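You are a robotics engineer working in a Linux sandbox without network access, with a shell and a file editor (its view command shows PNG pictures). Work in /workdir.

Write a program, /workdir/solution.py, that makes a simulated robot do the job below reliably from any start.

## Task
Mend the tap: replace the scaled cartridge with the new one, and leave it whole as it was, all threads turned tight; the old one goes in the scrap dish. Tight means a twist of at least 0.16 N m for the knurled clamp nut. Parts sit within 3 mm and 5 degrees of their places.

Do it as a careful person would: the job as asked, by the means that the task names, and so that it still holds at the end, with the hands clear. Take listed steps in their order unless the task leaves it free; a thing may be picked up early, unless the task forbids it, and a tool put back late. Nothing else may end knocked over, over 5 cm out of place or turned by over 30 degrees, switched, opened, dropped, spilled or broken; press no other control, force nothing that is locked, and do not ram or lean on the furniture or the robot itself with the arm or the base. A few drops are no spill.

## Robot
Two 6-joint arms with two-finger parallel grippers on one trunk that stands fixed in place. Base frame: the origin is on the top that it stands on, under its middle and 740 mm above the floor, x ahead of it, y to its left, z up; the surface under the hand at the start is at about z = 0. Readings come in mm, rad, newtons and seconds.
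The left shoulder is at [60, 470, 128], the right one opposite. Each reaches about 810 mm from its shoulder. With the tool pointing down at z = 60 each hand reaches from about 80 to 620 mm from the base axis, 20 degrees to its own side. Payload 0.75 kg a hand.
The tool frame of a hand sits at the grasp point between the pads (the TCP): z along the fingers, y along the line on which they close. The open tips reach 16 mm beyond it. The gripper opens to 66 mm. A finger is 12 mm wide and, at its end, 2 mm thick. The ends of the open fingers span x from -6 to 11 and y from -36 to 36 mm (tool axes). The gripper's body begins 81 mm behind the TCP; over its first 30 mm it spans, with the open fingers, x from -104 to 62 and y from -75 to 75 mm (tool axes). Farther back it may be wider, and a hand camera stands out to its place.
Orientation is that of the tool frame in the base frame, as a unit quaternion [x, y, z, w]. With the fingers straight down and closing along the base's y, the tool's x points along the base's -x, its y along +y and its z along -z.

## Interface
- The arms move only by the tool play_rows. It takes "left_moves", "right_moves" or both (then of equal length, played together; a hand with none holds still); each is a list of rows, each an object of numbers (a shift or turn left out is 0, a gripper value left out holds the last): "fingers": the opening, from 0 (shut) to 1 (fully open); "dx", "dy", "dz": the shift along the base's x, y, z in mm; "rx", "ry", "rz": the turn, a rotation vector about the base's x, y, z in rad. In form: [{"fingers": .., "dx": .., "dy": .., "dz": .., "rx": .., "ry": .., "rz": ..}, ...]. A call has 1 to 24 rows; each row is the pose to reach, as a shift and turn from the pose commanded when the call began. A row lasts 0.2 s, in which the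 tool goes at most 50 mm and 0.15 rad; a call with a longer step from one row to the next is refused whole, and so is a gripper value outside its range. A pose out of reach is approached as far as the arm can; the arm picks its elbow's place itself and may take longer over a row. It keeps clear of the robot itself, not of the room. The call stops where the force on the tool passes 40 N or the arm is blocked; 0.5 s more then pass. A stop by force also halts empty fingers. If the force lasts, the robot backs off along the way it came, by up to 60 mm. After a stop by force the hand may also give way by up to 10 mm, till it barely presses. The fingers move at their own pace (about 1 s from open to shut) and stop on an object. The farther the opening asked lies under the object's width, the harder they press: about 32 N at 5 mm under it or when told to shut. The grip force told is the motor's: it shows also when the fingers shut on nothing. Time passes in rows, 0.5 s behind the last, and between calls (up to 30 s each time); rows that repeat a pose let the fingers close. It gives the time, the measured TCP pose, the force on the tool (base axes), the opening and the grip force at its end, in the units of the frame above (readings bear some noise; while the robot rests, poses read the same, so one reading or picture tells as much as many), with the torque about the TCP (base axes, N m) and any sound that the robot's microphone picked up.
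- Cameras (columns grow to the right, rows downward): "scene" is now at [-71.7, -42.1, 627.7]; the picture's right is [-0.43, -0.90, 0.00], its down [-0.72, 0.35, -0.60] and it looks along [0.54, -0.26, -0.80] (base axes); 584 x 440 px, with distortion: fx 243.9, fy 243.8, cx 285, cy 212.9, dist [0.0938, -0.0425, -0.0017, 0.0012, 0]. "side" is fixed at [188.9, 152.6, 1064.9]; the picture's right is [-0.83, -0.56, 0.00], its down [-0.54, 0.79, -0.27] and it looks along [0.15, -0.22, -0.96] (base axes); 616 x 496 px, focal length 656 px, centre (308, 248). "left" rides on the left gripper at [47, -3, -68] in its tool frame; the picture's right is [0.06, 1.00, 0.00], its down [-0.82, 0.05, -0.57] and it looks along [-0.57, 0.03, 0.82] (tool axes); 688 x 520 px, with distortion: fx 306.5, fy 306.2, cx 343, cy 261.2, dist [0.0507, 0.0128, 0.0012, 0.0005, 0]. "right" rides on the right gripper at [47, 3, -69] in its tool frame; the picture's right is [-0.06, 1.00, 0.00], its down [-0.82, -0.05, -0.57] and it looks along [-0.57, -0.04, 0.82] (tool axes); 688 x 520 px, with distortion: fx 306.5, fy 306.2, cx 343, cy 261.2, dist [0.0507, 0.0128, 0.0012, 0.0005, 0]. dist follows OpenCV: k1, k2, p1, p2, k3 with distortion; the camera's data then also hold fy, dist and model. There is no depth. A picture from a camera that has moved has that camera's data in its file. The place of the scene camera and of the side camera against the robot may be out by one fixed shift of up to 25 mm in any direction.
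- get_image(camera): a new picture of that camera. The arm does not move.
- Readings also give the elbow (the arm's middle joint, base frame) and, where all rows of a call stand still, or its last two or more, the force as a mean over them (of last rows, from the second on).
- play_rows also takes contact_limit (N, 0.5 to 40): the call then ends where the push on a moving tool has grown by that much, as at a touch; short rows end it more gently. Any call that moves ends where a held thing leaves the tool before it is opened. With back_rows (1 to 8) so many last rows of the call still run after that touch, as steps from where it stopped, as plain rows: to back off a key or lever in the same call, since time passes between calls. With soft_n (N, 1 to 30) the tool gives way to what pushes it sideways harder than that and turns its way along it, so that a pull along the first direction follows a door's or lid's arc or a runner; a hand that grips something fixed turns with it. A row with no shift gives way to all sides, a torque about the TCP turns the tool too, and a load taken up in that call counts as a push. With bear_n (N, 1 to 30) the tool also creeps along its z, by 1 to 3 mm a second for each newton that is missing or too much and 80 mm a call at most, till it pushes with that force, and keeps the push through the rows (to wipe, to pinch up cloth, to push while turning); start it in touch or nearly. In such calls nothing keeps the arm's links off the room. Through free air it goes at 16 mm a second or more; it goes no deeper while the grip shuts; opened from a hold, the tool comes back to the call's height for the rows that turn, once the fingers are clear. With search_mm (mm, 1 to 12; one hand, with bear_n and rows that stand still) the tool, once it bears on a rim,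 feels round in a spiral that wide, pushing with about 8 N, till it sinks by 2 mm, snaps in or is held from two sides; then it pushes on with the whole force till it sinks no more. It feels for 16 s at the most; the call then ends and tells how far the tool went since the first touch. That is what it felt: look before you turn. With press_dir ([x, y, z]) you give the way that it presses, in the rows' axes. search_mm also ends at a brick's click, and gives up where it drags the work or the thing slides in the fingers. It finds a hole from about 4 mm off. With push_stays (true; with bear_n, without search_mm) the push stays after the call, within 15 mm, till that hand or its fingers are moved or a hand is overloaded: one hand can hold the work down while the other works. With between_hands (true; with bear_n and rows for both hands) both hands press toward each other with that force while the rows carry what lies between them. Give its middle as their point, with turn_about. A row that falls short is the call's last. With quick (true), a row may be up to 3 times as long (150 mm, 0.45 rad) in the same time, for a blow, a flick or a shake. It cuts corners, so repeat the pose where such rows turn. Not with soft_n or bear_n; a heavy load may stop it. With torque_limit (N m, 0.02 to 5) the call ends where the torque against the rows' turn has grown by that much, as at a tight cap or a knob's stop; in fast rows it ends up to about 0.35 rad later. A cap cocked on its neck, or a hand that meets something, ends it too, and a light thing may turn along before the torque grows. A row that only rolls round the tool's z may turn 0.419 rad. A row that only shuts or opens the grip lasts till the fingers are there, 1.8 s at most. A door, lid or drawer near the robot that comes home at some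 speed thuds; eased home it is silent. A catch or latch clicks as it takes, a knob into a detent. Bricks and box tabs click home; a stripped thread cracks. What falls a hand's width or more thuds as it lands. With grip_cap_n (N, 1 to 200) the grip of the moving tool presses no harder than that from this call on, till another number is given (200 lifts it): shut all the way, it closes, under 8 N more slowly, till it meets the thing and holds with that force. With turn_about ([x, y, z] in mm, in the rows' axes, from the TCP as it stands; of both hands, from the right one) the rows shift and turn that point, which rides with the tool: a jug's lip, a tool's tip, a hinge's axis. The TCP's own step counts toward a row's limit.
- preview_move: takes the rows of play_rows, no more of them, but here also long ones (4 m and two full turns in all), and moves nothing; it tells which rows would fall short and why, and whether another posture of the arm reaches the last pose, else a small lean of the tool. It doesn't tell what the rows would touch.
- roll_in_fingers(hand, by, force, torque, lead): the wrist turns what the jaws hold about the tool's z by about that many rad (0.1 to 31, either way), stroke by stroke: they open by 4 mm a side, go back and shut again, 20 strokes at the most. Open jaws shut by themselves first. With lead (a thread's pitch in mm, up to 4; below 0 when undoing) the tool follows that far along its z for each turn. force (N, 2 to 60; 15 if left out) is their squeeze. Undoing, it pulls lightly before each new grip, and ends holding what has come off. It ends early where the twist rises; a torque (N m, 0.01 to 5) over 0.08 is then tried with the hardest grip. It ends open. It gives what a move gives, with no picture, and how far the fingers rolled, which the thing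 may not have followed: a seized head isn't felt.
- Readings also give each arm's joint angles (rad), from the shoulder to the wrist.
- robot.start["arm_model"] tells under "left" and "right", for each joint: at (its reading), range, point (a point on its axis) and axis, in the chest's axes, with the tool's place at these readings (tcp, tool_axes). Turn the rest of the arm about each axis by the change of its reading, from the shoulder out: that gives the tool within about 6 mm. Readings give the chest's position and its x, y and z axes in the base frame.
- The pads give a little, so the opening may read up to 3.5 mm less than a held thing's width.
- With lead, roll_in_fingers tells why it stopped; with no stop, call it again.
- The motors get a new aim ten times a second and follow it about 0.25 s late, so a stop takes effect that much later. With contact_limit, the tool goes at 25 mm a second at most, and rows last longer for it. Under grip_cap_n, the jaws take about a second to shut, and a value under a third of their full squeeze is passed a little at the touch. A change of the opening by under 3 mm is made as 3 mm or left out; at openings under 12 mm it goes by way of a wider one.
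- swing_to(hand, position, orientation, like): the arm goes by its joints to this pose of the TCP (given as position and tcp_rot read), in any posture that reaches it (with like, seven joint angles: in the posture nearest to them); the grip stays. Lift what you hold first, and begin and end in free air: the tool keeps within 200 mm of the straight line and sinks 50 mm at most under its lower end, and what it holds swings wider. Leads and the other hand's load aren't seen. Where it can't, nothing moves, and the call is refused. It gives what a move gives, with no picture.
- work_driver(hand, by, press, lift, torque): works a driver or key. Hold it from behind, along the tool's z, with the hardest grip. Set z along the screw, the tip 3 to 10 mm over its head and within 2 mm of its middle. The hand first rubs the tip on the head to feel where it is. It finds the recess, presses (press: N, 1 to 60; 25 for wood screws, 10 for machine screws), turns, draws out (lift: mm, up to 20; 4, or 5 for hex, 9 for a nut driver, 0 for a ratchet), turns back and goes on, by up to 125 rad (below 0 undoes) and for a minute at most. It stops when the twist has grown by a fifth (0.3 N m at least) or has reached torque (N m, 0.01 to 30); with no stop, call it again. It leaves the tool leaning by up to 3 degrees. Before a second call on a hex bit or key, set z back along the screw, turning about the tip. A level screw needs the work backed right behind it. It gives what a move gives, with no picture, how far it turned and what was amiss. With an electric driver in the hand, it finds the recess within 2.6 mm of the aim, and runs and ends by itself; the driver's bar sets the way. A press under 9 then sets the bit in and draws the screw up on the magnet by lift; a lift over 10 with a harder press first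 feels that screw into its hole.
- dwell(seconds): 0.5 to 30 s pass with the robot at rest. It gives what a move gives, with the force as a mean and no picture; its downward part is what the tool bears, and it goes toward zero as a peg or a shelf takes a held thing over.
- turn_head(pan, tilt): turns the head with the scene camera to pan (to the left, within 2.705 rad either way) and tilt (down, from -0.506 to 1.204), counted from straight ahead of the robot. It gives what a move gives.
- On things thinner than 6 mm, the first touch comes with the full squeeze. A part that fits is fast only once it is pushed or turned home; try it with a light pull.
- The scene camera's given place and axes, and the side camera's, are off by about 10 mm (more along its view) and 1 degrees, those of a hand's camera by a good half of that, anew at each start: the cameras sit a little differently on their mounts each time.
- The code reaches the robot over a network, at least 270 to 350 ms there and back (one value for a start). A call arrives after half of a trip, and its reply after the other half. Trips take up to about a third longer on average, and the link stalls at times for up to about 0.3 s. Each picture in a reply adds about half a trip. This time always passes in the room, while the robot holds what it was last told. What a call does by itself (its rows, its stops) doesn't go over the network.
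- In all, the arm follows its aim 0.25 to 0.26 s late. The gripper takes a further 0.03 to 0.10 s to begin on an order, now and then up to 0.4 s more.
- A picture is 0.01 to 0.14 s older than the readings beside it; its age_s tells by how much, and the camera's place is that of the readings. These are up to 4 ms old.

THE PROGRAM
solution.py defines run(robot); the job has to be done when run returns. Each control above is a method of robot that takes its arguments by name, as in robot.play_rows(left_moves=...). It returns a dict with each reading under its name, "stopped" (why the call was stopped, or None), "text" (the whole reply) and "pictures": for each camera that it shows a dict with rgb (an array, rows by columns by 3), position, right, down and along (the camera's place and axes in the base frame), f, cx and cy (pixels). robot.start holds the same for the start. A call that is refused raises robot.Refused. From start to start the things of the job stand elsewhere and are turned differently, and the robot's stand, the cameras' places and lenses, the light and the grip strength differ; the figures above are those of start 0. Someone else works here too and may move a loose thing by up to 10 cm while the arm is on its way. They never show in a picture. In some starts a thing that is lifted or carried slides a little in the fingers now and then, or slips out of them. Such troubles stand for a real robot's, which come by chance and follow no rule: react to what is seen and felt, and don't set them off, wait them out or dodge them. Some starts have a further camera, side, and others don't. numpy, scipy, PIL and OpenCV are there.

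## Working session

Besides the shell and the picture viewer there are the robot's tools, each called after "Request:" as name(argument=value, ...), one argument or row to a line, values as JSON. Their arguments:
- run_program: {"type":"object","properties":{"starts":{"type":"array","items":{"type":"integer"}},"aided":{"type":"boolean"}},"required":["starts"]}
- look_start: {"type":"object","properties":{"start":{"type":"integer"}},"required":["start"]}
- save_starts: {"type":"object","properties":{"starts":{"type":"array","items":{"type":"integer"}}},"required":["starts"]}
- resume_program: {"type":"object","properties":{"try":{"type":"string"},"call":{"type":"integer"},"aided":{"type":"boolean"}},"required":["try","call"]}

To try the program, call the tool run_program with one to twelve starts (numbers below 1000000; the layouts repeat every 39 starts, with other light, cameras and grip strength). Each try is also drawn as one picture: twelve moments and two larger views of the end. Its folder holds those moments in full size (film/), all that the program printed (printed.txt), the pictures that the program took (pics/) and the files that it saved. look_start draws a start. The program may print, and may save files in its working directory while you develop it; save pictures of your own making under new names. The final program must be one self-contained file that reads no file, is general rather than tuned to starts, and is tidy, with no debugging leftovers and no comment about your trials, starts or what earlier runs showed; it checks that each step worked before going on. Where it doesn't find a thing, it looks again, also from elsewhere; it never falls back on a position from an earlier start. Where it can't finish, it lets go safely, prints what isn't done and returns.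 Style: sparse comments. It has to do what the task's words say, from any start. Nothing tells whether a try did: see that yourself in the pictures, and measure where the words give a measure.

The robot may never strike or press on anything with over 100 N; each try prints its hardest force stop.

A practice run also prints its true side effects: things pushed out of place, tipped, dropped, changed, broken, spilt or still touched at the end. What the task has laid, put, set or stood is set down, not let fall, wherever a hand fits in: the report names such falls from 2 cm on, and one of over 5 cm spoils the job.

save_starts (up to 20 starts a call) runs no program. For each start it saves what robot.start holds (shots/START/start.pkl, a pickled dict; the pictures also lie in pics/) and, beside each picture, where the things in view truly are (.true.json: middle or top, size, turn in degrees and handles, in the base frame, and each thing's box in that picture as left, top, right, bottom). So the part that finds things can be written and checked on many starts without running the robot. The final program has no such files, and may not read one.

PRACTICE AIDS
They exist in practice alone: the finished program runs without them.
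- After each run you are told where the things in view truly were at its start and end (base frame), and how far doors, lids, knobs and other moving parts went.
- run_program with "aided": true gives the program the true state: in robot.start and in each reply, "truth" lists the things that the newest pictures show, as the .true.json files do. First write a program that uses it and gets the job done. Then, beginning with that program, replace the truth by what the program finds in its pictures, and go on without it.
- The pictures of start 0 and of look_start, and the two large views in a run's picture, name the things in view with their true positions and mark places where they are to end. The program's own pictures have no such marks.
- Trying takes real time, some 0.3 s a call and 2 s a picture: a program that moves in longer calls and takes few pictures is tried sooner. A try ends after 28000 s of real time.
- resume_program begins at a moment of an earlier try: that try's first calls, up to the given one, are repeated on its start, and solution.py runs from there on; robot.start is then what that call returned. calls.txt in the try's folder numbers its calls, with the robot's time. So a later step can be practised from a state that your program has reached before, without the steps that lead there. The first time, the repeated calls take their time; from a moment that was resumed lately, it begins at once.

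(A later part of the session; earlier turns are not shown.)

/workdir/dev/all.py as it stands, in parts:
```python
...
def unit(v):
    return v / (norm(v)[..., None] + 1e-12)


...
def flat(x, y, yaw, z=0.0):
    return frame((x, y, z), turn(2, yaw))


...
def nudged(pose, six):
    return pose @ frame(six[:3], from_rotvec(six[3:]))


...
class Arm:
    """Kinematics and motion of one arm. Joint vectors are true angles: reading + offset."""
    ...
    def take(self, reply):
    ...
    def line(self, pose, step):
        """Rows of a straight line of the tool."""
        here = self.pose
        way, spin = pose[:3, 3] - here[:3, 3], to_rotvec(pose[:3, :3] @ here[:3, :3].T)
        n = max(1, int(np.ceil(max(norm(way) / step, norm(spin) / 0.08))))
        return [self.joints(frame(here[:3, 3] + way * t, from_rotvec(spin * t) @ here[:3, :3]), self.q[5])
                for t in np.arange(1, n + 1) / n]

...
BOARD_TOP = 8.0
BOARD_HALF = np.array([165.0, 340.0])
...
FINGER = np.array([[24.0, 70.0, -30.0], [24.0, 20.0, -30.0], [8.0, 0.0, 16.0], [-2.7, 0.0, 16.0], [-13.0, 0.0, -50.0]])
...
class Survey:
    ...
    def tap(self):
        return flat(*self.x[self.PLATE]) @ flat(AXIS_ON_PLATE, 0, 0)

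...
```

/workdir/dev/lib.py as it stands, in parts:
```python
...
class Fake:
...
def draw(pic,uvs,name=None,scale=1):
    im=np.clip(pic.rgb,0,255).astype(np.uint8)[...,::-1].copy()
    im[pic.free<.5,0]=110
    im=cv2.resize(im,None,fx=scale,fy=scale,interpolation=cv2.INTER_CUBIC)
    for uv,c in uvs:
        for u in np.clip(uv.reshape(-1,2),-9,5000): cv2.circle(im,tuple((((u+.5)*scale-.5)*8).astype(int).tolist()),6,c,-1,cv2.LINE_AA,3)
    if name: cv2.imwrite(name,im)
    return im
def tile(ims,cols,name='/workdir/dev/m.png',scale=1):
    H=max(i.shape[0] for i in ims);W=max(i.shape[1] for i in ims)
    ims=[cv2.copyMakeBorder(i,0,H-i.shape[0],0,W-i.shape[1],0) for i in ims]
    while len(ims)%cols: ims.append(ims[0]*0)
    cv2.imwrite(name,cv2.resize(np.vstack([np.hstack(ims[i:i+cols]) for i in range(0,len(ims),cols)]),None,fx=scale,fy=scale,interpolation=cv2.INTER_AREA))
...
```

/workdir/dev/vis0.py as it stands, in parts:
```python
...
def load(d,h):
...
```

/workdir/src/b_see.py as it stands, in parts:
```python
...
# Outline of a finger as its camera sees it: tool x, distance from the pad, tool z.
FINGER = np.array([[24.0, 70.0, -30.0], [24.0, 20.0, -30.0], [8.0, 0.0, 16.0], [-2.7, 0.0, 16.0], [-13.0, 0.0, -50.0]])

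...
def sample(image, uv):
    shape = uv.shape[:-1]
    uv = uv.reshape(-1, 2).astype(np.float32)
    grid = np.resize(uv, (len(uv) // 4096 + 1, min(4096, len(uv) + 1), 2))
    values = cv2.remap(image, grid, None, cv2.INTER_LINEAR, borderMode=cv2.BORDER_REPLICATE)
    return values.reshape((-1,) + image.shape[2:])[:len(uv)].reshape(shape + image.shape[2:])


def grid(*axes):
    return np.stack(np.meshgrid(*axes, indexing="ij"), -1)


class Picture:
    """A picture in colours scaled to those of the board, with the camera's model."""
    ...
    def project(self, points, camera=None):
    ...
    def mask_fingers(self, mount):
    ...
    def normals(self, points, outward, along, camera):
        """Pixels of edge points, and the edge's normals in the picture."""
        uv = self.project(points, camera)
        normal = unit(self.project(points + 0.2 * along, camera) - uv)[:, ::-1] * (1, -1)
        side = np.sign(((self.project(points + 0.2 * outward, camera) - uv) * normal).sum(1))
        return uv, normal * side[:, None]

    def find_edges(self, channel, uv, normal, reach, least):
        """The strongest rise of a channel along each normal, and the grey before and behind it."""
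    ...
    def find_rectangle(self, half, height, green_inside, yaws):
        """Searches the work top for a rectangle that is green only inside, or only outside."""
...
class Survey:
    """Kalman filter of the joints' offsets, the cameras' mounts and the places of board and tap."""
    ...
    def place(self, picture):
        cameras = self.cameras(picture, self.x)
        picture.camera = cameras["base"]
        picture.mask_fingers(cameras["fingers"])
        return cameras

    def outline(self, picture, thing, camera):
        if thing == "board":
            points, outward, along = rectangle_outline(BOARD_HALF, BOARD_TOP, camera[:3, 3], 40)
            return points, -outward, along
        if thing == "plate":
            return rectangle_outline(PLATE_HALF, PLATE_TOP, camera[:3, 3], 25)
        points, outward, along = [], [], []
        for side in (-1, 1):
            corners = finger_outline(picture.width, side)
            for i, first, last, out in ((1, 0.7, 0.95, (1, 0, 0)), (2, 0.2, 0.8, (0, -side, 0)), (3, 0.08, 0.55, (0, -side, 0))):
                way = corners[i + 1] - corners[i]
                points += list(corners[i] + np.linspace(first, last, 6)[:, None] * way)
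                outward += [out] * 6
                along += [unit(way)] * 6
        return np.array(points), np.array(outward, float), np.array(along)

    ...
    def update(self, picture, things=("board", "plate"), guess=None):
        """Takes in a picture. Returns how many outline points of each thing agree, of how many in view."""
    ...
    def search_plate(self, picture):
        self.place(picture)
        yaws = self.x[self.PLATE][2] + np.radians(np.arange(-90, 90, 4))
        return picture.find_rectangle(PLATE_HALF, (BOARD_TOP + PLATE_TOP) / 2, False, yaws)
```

```bash
cd /workdir/dev && cat > t2.py <<'E'
from lib import *
def calib(d,things=('board','plate'),N=99,hands=('right','left'),verbose=False):
    st,L=pickle.load(open(f'/workdir/runs/{d}/log.pkl','rb'))
    arms={h:Arm(Fake(st),h) for h in hands}
    S=Survey();p0=Picture(st['pictures']['scene']);S.place(p0)
    b=p0.find_rectangle(BOARD_HALF,BOARD_TOP,True,np.radians(np.arange(-30,31,2)))[1];q=S.search_plate(p0)[1]
    S.x[S.BOARD]=b;S.x[S.PLATE]=q
    S.update(p0,guess=dict(board=b,plate=q))
    pics=[];F=[]
    for h in hands:
        for f in sorted(glob.glob(f'/workdir/runs/{d}/{h}[0-9]*.pkl'))[:N]+sorted(glob.glob(f'/workdir/runs/{d}/F{h}*.pkl')):
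            v=pickle.load(open(f,'rb'));arms[h].take(v['last']);(F if '/F' in f else pics).append(Picture(v['pic'],arms[h]))
    seen={}
    for p in pics:
        seen[p.arm]=seen.get(p.arm,0)+1
        g=None
        if seen[p.arm]<=2:
            sc,q=S.search_plate(p);g=dict(plate=q)
            if verbose: print('search',round(sc,2),q-S.x[S.PLATE])
        sh=S.update(p,things,g)
        if verbose: print(p.arm.side,[tuple(map(int,v)) for v in sh.values()],S.x[S.SWAY]*1e3,S.x[S.PLATE])
    x1=S.x.copy()
    S.cov=np.diag(S.DOUBT**2)
    for p in [p0]+pics: sh=S.update(p,things if p.arm else ('board','plate'))
    return st,S,arms,pics,F,x1
if __name__=='__main__':
  for d in('011_start0','011_start22','011_start10'):
    st,S,arms,pics,F,x1=calib(d,verbose=d=='011_start0')
    sd=np.sqrt(np.diag(S.cov))
    for h in arms: print(d,h,np.degrees(S.x[S.OFFSET[h]]),'+-',np.degrees(sd[S.OFFSET[h]]),S.x[S.MOUNT[h]][:3],sd[S.MOUNT[h]][:3],np.degrees(S.x[S.MOUNT[h]][3:]))
    print(' plate',S.x[S.PLATE],x1[S.PLATE],'board',S.x[S.BOARD],[t['centre'] for t in st['truth'] if t['name'] in('chrome shroud','green work board') and 'centre' in t][:2],S.tap[:2,3],(S.tap@flat(40,0,0))[:2,3])
E
time python3 t2.py
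```

```text
search 0.69 [ -9.98 -15.54   0.03]
right [(42, 85), (64, 100)] [-0.   -0.01 -0.01  0.   -0.01  0.  ] [332.15 -54.38   1.46]
search 0.73 [-8.15 -7.62 -0.03]
right [(116, 145), (66, 100)] [ 0.05 -0.18 -0.21 -0.04 -0.1  -0.08] [331.7  -46.2    1.46]
right [(43, 73), (55, 100)] [ 0.23  0.06  0.31 -0.3   0.25 -0.33] [332.79 -44.3    1.46]
right [(38, 71), (47, 100)] [ 0.08 -0.15 -0.15  0.09 -0.15 -0.02] [332.36 -43.91   1.46]
right [(103, 142), (71, 100)] [-0.43  0.13 -0.   -0.19 -0.13  0.48] [333.97 -42.53   1.46]
right [(59, 100), (59, 100)] [-0.37 -0.13 -0.04 -0.21  0.14  0.08] [333.99 -43.18   1.46]
right [(67, 102), (76, 100)] [-0.1  -0.13  0.04 -0.22 -0.27 -0.26] [334.21 -43.69   1.46]
right [(86, 128), (61, 100)] [ 0.73 -0.18  0.24  0.36  0.37 -0.42] [334.51 -45.45   1.46]
right [(57, 65), (49, 90)] [ 0.41  0.17 -0.3   0.18 -0.48  0.01] [334.35 -45.65   1.46]
right [(100, 128), (72, 100)] [-0.36  0.04  0.24  0.08  0.24  0.18] [334.46 -45.54   1.46]
right [(39, 63), (53, 100)] [ 0.38  0.06  0.06 -0.26 -0.06 -0.43] [334.62 -45.31   1.46]
right [(53, 59), (61, 100)] [-0.16 -0.16 -0.19  0.01 -0.26  0.06] [334.68 -45.21   1.46]
right [(97, 122), (76, 100)] [-0.02 -0.12  0.15  0.05  0.01 -0.25] [334.87 -45.44   1.46]
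right [(46, 86), (47, 98)] [-0.07  0.2   0.41  0.11  0.24  0.07] [335.04 -45.47   1.46]
right [(76, 102), (64, 100)] [-0.01 -0.11 -0.03  0.07  0.13 -0.12] [335.07 -45.66   1.46]
search 0.67 [-8.07  7.66 -0.03]
left [(53, 73), (77, 100)] [-0.04 -0.02 -0.    0.05  0.02 -0.  ] [334.09 -45.25   1.46]
search 0.69 [4.91 1.25 0.03]
left [(51, 78), (54, 100)] [ 0.18 -0.1  -0.16  0.03 -0.23 -0.03] [331.59 -43.78   1.47]
left [(41, 61), (63, 99)] [ 0.11  0.2   0.18  0.32 -0.06  0.18] [330.08 -43.42   1.47]
left [(52, 74), (71, 100)] [-0.33 -0.11 -0.3  -0.1  -0.04  0.03] [330.2  -43.89   1.47]
left [(52, 70), (70, 100)] [-0.29 -0.01 -0.05  0.17 -0.28  0.12] [329.19 -43.42   1.47]
left [(49, 68), (70, 99)] [ 0.14  0.19  0.56 -0.2   0.38 -0.33] [329.03 -43.39   1.47]
left [(48, 62), (49, 75)] [ 0.59 -0.38  0.09  0.37  0.02 -0.02] [328.78 -43.27   1.47]
left [(51, 77), (35, 100)] [ 0.82  0.22  0.13 -0.08  0.03 -0.74] [328.66 -43.25   1.47]
left [(49, 78), (27, 91)] [ 0.68  0.1  -0.08 -0.03  0.09 -0.65] [328.45 -43.46   1.47]
left [(56, 75), (82, 100)] [-0.39 -0.46 -0.57  0.58 -0.33  0.57] [328.32 -43.59   1.47]
left [(48, 67), (35, 64)] [-0.02 -0.14 -0.05  0.26  0.37  0.12] [328.13 -43.5    1.47]
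left [(28, 56), (29, 100)] [ 0.31  0.23  0.   -0.26  0.03 -0.49] [328.01 -43.56   1.47]
011_start0 right [ 0.87 -0.06 -0.04 -0.74 -1.78  0.64] +- [0.11 0.13 0.18 0.06 0.09 0.4 ] [-4.91  7.78  1.32] [0.45 0.38 0.59] [-0.39  0.    0.06]
011_start0 left [-1.58 -0.91  0.76  2.88  0.27  1.16] +- [0.1  0.2  0.23 0.09 0.15 0.41] [ -1.52  -3.6  -16.82] [0.76 0.49 0.74] [-0.39  0.18  0.11]
 plate [327.9  -43.39   1.47] [328.01 -43.56   1.47] board [365.76  53.52   0.01] [[324.0, -67.0, 129.0], [365.0, 50.0, 4.0]] [325.99 -63.3 ] [329.82 -23.48]
011_start22 right [-0.49 -0.45  0.38  0.85 -0.09 -2.59] +- [0.2  0.19 0.23 0.09 0.11 0.41] [  3.63   7.25 -11.32] [0.5  0.43 0.7 ] [-0.23 -0.21 -0.27]
011_start22 left [-1.26 -0.12  0.44  3.69 -0.95 -1.12] +- [0.17 0.38 0.42 0.14 0.29 0.47] [ 4.87  4.34 -8.37] [0.85 0.63 1.4 ] [-0.4   0.    0.03]
 plate [344.78  33.83   1.4 ] [344.15  34.12   1.4 ] board [341.51   4.74   0.06] [[340.0, 14.0, 129.0], [341.0, 6.0, 4.0]] [341.33  14.13] [348.22  53.53]
011_start10 right [ 0.59 -0.14  0.21 -1.31 -0.81 -0.67] +- [0.13 0.2  0.24 0.08 0.13 0.41] [-0.63 -0.97  6.19] [0.54 0.5  0.79] [-0.32 -0.43 -0.36]
011_start10 left [-1.4   0.27 -0.99  3.08  2.11  1.45] +- [0.16 0.21 0.31 0.1  0.2  0.44] [ 5.44 -4.16  2.15] [0.85 0.68 1.09] [ 0.1   0.08 -0.12]
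 plate [355.67 142.75   0.98] [355.47 143.14   0.98] board [348.47  63.51   0.01] [[344.0, 128.0, 129.0], [348.0, 65.0, 4.0]] [344.58 126.1 ] [366.76 159.39]
real	0m25.085s
user	0m24.596s
sys	0m0.602s
```

```bash
cd /workdir/dev && cat > t3.py <<'E'
from t2 import *
import lib
from scipy.optimize import least_squares
D=[]
for d in('011_start0','011_start22','011_start10'):
    st,S,arms,pics,F,x1=calib(d)
    for h,a in arms.items():
        P=[p for p in pics if p.arm is a][:5]+[p for p in F if p.arm is a and p.width>10]
        D.append((S,a,P,S.x[S.MOUNT[h]].copy(),np.linalg.cholesky(np.linalg.inv(S.cov[S.MOUNT[h],S.MOUNT[h]]*4)).T))
def setf(v):
    FINGER[1,:2]=v[:2];FINGER[0,0]=v[0];FINGER[2,0]=v[2];FINGER[3,0]=v[3];FINGER[4,0]=v[4];FINGER[2:,1]=v[5]
v=np.r_[24,20,8,-2.7,-13,0,np.zeros(6*len(D))]
for reach in(25,25,12,6,3,3):
    setf(v);O=[]
    for k,(S,a,P,m,Lc) in enumerate(D):
        cam=nudged(a.given_mount,m+v[6+6*k:12+6*k]*[1,1,1,.01,.01,.01])
        for p in P:
            pts,out,al=S.outline(p,'fingers',cam);uv,n=p.normals(pts,out,al,cam)
            f,g,b,_=p.find_edges(np.minimum(p.grey,95),uv,n,np.full(len(uv),reach),14);g&=b<70
            O.append((k,p,g,f,n))
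    def res(v):
        setf(v);R=[]
        for k,p,g,f,n in O:
            S,a,P,m,Lc=D[k];cam=nudged(a.given_mount,m+v[6+6*k:12+6*k]*[1,1,1,.01,.01,.01])
            R.append(((p.project(S.outline(p,'fingers',cam)[0],cam)-f)*n).sum(1)[g])
        return np.r_[np.concatenate(R),np.concatenate([D[k][4]@(v[6+6*k:12+6*k]*[1,1,1,.01,.01,.01]) for k in range(len(D))])*.5]
    r=least_squares(res,v,loss='cauchy',f_scale=max(.7,reach/5));v=r.x
    print(reach,v[:6],np.median(np.abs(r.fun)),len(r.fun))
print(v[6:].reshape(-1,6))
ims=[]
for k in (0,2):
    S,a,P,m,Lc=D[k];cam=nudged(a.given_mount,m+v[6+6*k:12+6*k]*[1,1,1,.01,.01,.01])
    for p in P[-3:]:
        p.mask_fingers(cam);ims.append(draw(p,[(p.project(S.outline(p,'fingers',cam)[0],cam),(0,255,255))]))
tile(ims,3,scale=.8)
E
time python3 t3.py
```

```text
25 [ 18.05  22.08   9.    -1.7  -12.45   1.22] 0.2946862513679357 1305
25 [ 17.72  23.81   9.05  -1.58 -12.21   1.17] 0.2720630493022531 1309
12 [ 18.19  21.91   9.    -1.49 -12.38   0.8 ] 0.246052065974152 1302
6 [ 17.63  22.55   8.79  -1.6  -12.74   0.48] 0.22355896204417855 1286
3 [ 16.83  24.     8.6   -1.72 -13.06   0.22] 0.20906466614859998 1264
3 [ 16.76  24.29   8.63  -1.68 -13.05   0.2 ] 0.20759364730923646 1262
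[[ 0.33 -0.51 -0.55 -0.13 -0.75 -0.49]
 [ 1.8   5.34  1.65  3.51 -1.42 -0.12]
 [-1.67  1.05 -0.61  0.85  1.06  1.01]
 [-0.59  0.22  3.02  0.15 -0.39  0.01]
 [-0.69  0.69  0.36 -0.26  0.35  0.17]
 [-1.51  2.14 -1.62  0.45  0.68 -0.09]]
real	0m34.307s
user	0m37.059s
sys	0m0.413s
```

View /workdir/dev/m.png

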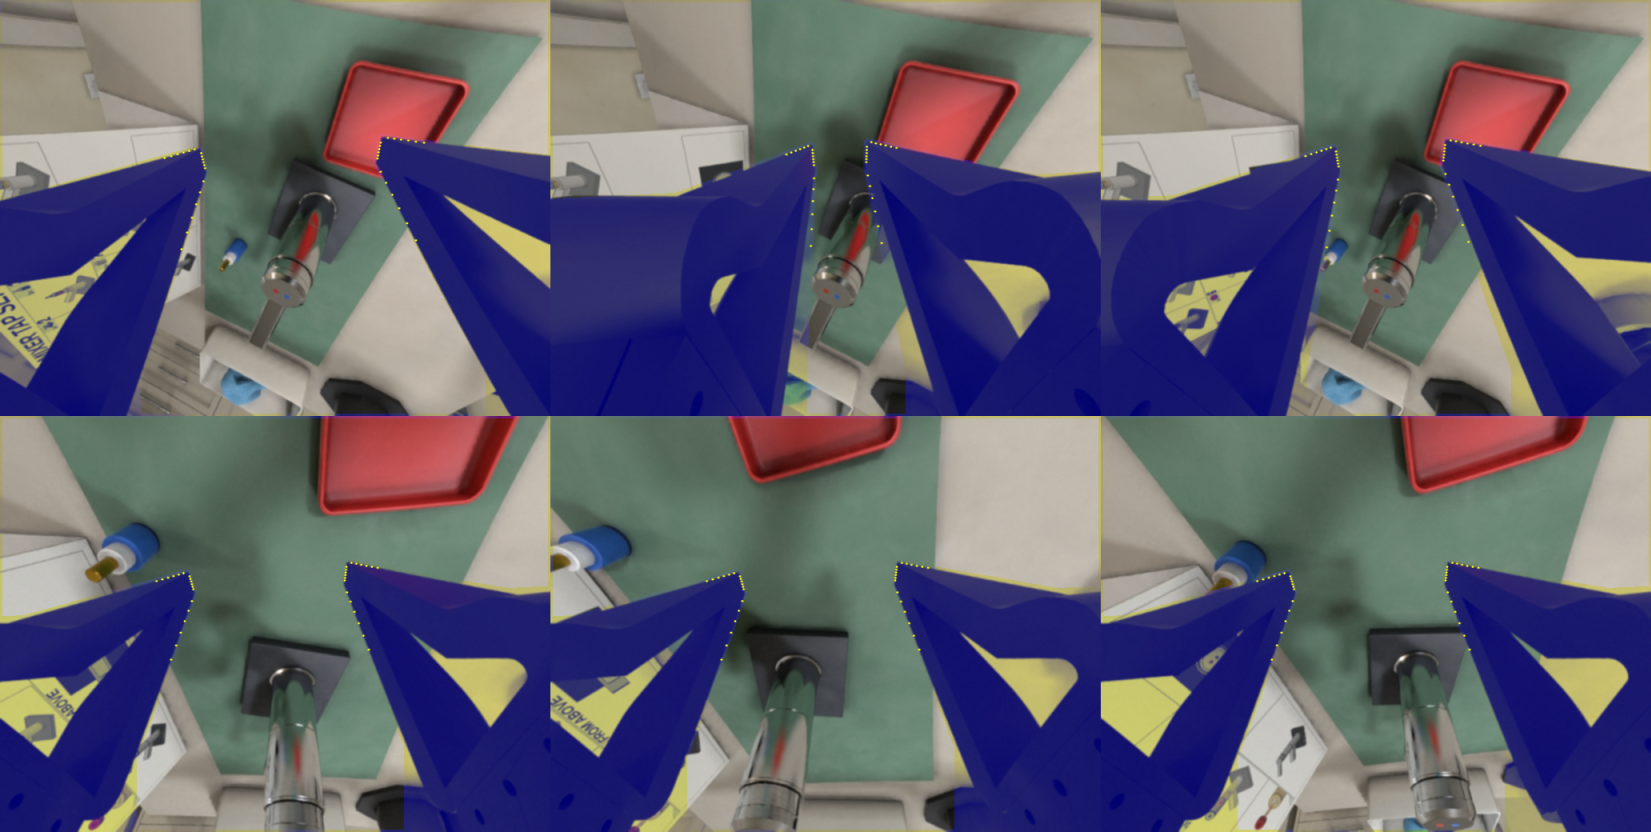

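```bash
cd /workdir/dev && python3 - <<'E'
s=open('t3.py').read()
s=s.replace("FINGER[2:,1]=v[5]","FINGER[2:4,1]=v[5];FINGER[4,1]=v[-1];FINGER[3,1]=v[-2];FINGER[3,2]=16+v[-3]")
s=s.replace("v=np.r_[24,20,8,-2.7,-13,0,np.zeros(6*len(D))]","v=np.r_[17,24,8.6,-2,-13,0,np.zeros(6*len(D)),0,0,2]")
s=s.replace("(25,25,12,6,3,3)","(20,12,12,6,6,3,3)").replace("print(reach,v[:6],","print(reach,v[:6],v[-3:],").replace("v[6:].reshape","v[6:-3].reshape").replace("])*.5]","])*1.5,v[-3]*.3]")
open('t3.py','w').write(s)
E
time python3 t3.py
```

```text
20 [ 15.67  30.2    9.11  -0.85 -22.94   0.18] [-0.72 -0.07  6.17] 0.22828041614747072 1304
12 [ 16.91  26.     9.13  -0.77 -24.39   0.21] [-0.7  -0.11  6.69] 0.21010580289844866 1303
12 [ 16.57  27.33   9.12  -0.77 -24.49   0.2 ] [-0.69 -0.11  6.73] 0.20911911562606433 1303
6 [ 17.13  25.46   9.15  -0.77 -24.42   0.19] [-0.64 -0.11  6.68] 0.1933856745415363 1295
6 [ 16.94  26.11   9.15  -0.78 -24.44   0.18] [-0.61 -0.1   6.67] 0.19646322646833767 1295
3 [ 16.97  25.96   9.21  -0.82 -24.42   0.15] [-0.43 -0.08  6.64] 0.18736725397033502 1288
3 [ 16.91  26.17   9.21  -0.82 -24.43   0.15] [-0.43 -0.08  6.64] 0.1864193273291318 1287
[[-0.66 -0.96 -0.45 -0.    0.14 -0.27]
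 [ 0.03  2.09  1.33  0.86  0.08  0.04]
 [ 0.32 -0.46 -0.76 -0.09 -0.62  0.69]
 [-0.61 -0.49  2.93 -0.02 -0.35  0.03]
 [-0.27  0.41  0.31  0.07 -0.09  0.04]
 [-1.48  1.37 -1.78  0.2   0.68 -0.08]]
real	0m44.878s
user	0m51.414s
sys	0m0.483s
```

View /workdir/dev/m.png

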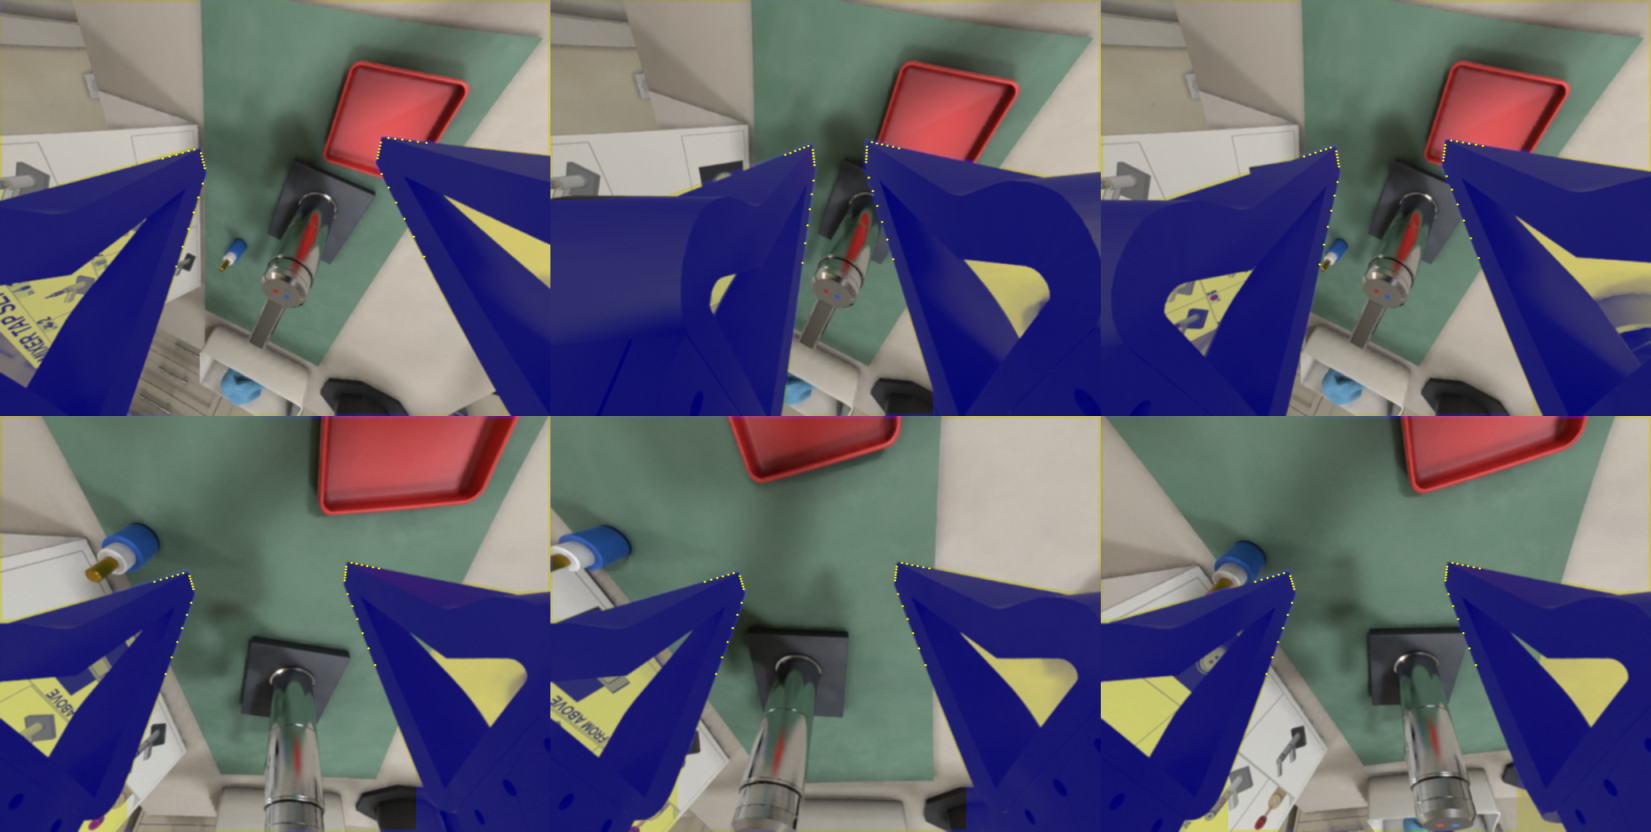

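```bash
cd /workdir && python3 - <<'E'
s=open('src/b_see.py').read()
s=s.replace("FINGER = np.array([[24.0, 70.0, -30.0], [24.0, 20.0, -30.0], [8.0, 0.0, 16.0], [-2.7, 0.0, 16.0], [-13.0, 0.0, -50.0]])",
"FINGER = np.array([[22, 80, -30], [22, 30, -30], [16.9, 26.2, -30], [9.2, 0.1, 16], [-0.8, 0, 15.6], [-24.4, 6.6, -50]])")
s=s.replace("((1, 0.7, 0.95, (1, 0, 0)), (2, 0.2, 0.8, (0, -side, 0)), (3, 0.08, 0.55, (0, -side, 0)))","((2, 0.7, 0.95, (1, 0, 0)), (3, 0.2, 0.8, (0, -side, 0)), (4, 0.08, 0.55, (0, -side, 0)))")
open('src/b_see.py','w').write(s)
E
cd dev && cat > t4.py <<'E'
from t2 import *
for d in('011_start22','011_start10','011_start0'):
    st,S,arms,pics,F,x1=calib(d,('board','plate','fingers'))
    sd=np.sqrt(np.diag(S.cov))
    for h in arms: print(d,h,np.degrees(S.x[S.OFFSET[h]]),'+-',np.degrees(sd[S.OFFSET[h]]),S.x[S.MOUNT[h]][:3],sd[S.MOUNT[h]][:3],np.degrees(S.x[S.MOUNT[h]][3:]))
    print(' plate',S.x[S.PLATE],x1[S.PLATE],'board',S.x[S.BOARD],[t['centre'] for t in st['truth'] if t['name'] in('chrome shroud','green work board') and 'centre' in t][:2],S.tap[:2,3],(S.tap@flat(40,0,0))[:2,3])
    for p in pics: sh=S.update(p,('board','plate','fingers'))
# ortho views: vertical plane through the tap's axis
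def ortho(p,o,ex,ey,W,H,s=.25):
    g=grid(np.arange(H[1],H[0],-s),np.arange(W[0],W[1],s))
    im=np.clip(sample(p.rgb,p.project(o+g[...,1:]*ex+g[...,:1]*ey)),0,255).astype(np.uint8)[...,::-1].copy()
    for z in range(int(H[0]//10*10),int(H[1]),10):
        y=int((H[1]-z)/s);cv2.line(im,(0,y),(12,y),(0,255,255));cv2.putText(im,str(z),(14,y+4),0,.35,(0,255,255))
    for x in range(int(W[0]//10*10),int(W[1]),10):
        u=int((x-W[0])/s);cv2.line(im,(u,0),(u,10),(0,255,255));cv2.putText(im,str(x),(u-8,22),0,.33,(0,255,255))
    return im
T=S.tap;C=[(np.abs(unit(p.camera[:3,3]-T[:3,3]-[0,0,100])@T[:3,1]),i) for i,p in enumerate(pics)]
print(sorted(C)[-5:])
tile([ortho(pics[i],T[:3,3],T[:3,0],UP,(-60,135),(0,210)) for _,i in sorted(C)[-2:]],2)
p=Picture(st['pictures']['scene']);S.place(p)
g=grid(np.arange(800,-100,-1.),np.arange(600,-600,-1.),[0])[:,:,0]
im=np.clip(sample(p.rgb,p.project(g)),0,255).astype(np.uint8)[...,::-1].copy()
for x in range(0,800,100): cv2.line(im,(0,800-x),(1200,800-x),(0,255,255))
for y in range(-500,600,100): cv2.line(im,(600-y,0),(600-y,900),(0,255,255))
L=[t for t in st['truth'] if t['name']=='leaflet'];print(L[:1])
im2=draw(p,[(p.project(np.array([[x,y,z] for y in np.arange(-250,300,10) for x,z in ((545,0),(640,265),(735,265))],float)),(0,0,255))],scale=1.5)
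tile([im,im2],2,'/workdir/dev/m1.png',.7)
E
time python3 t4.py
```

```text
011_start22 right [-0.47 -0.48  0.5   0.88 -0.08 -3.26] +- [0.15 0.17 0.21 0.07 0.09 0.14] [  4.02   6.77 -12.16] [0.14 0.12 0.07] [-0.31 -0.59  0.16]
011_start22 left [-1.19 -0.46  0.37  3.57 -0.67 -0.78] +- [0.13 0.27 0.32 0.11 0.14 0.2 ] [ 4.09  3.88 -5.55] [0.22 0.15 0.11] [-0.4 -0.1 -0. ]
 plate [343.79  32.7    1.4 ] [343.77  32.76   1.4 ] board [340.53   3.51   0.06] [[340.0, 14.0, 129.0], [341.0, 6.0, 4.0]] [340.39  12.99] [347.19  52.41]
011_start10 right [ 0.71 -0.08  0.12 -1.27 -0.81 -0.76] +- [0.08 0.13 0.2  0.07 0.11 0.13] [-0.93 -0.56  6.44] [0.12 0.09 0.05] [-0.29 -0.47 -0.36]
011_start10 left [-1.57  0.06 -0.39  3.15  1.69  1.34] +- [0.12 0.18 0.17 0.09 0.09 0.15] [ 4.52 -2.82  0.31] [0.17 0.15 0.09] [ 0.17  0.16 -0.16]
 plate [354.56 144.22   0.99] [354.6  144.26   0.99] board [347.61  65.02   0.01] [[344.0, 128.0, 129.0], [348.0, 65.0, 4.0]] [343.52 127.54] [365.6 160.9]
011_start0 right [ 0.77 -0.04 -0.05 -0.79 -1.71  0.7 ] +- [0.09 0.12 0.13 0.05 0.05 0.09] [-5.65  6.71  0.76] [0.08 0.07 0.05] [-0.49  0.12 -0.1 ]
011_start0 left [-1.66 -0.99  0.84  3.    0.11  1.12] +- [0.08 0.15 0.19 0.08 0.11 0.15] [ -1.43  -2.   -15.58] [0.19 0.13 0.08] [-0.19  0.19  0.14]
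 plate [328.6  -44.98   1.48] [328.68 -45.04   1.48] board [366.37  51.91   0.01] [[324.0, -67.0, 129.0], [365.0, 50.0, 4.0]] [326.71 -64.89] [330.5  -25.07]
[(np.float64(0.44746302780152125), 26), (np.float64(0.4489674924216125), 10), (np.float64(0.46122461605831655), 23), (np.float64(0.47511832428838613), 3), (np.float64(0.47679266094615297), 2)]
[]
real	0m43.430s
user	0m42.882s
sys	0m0.391s
```

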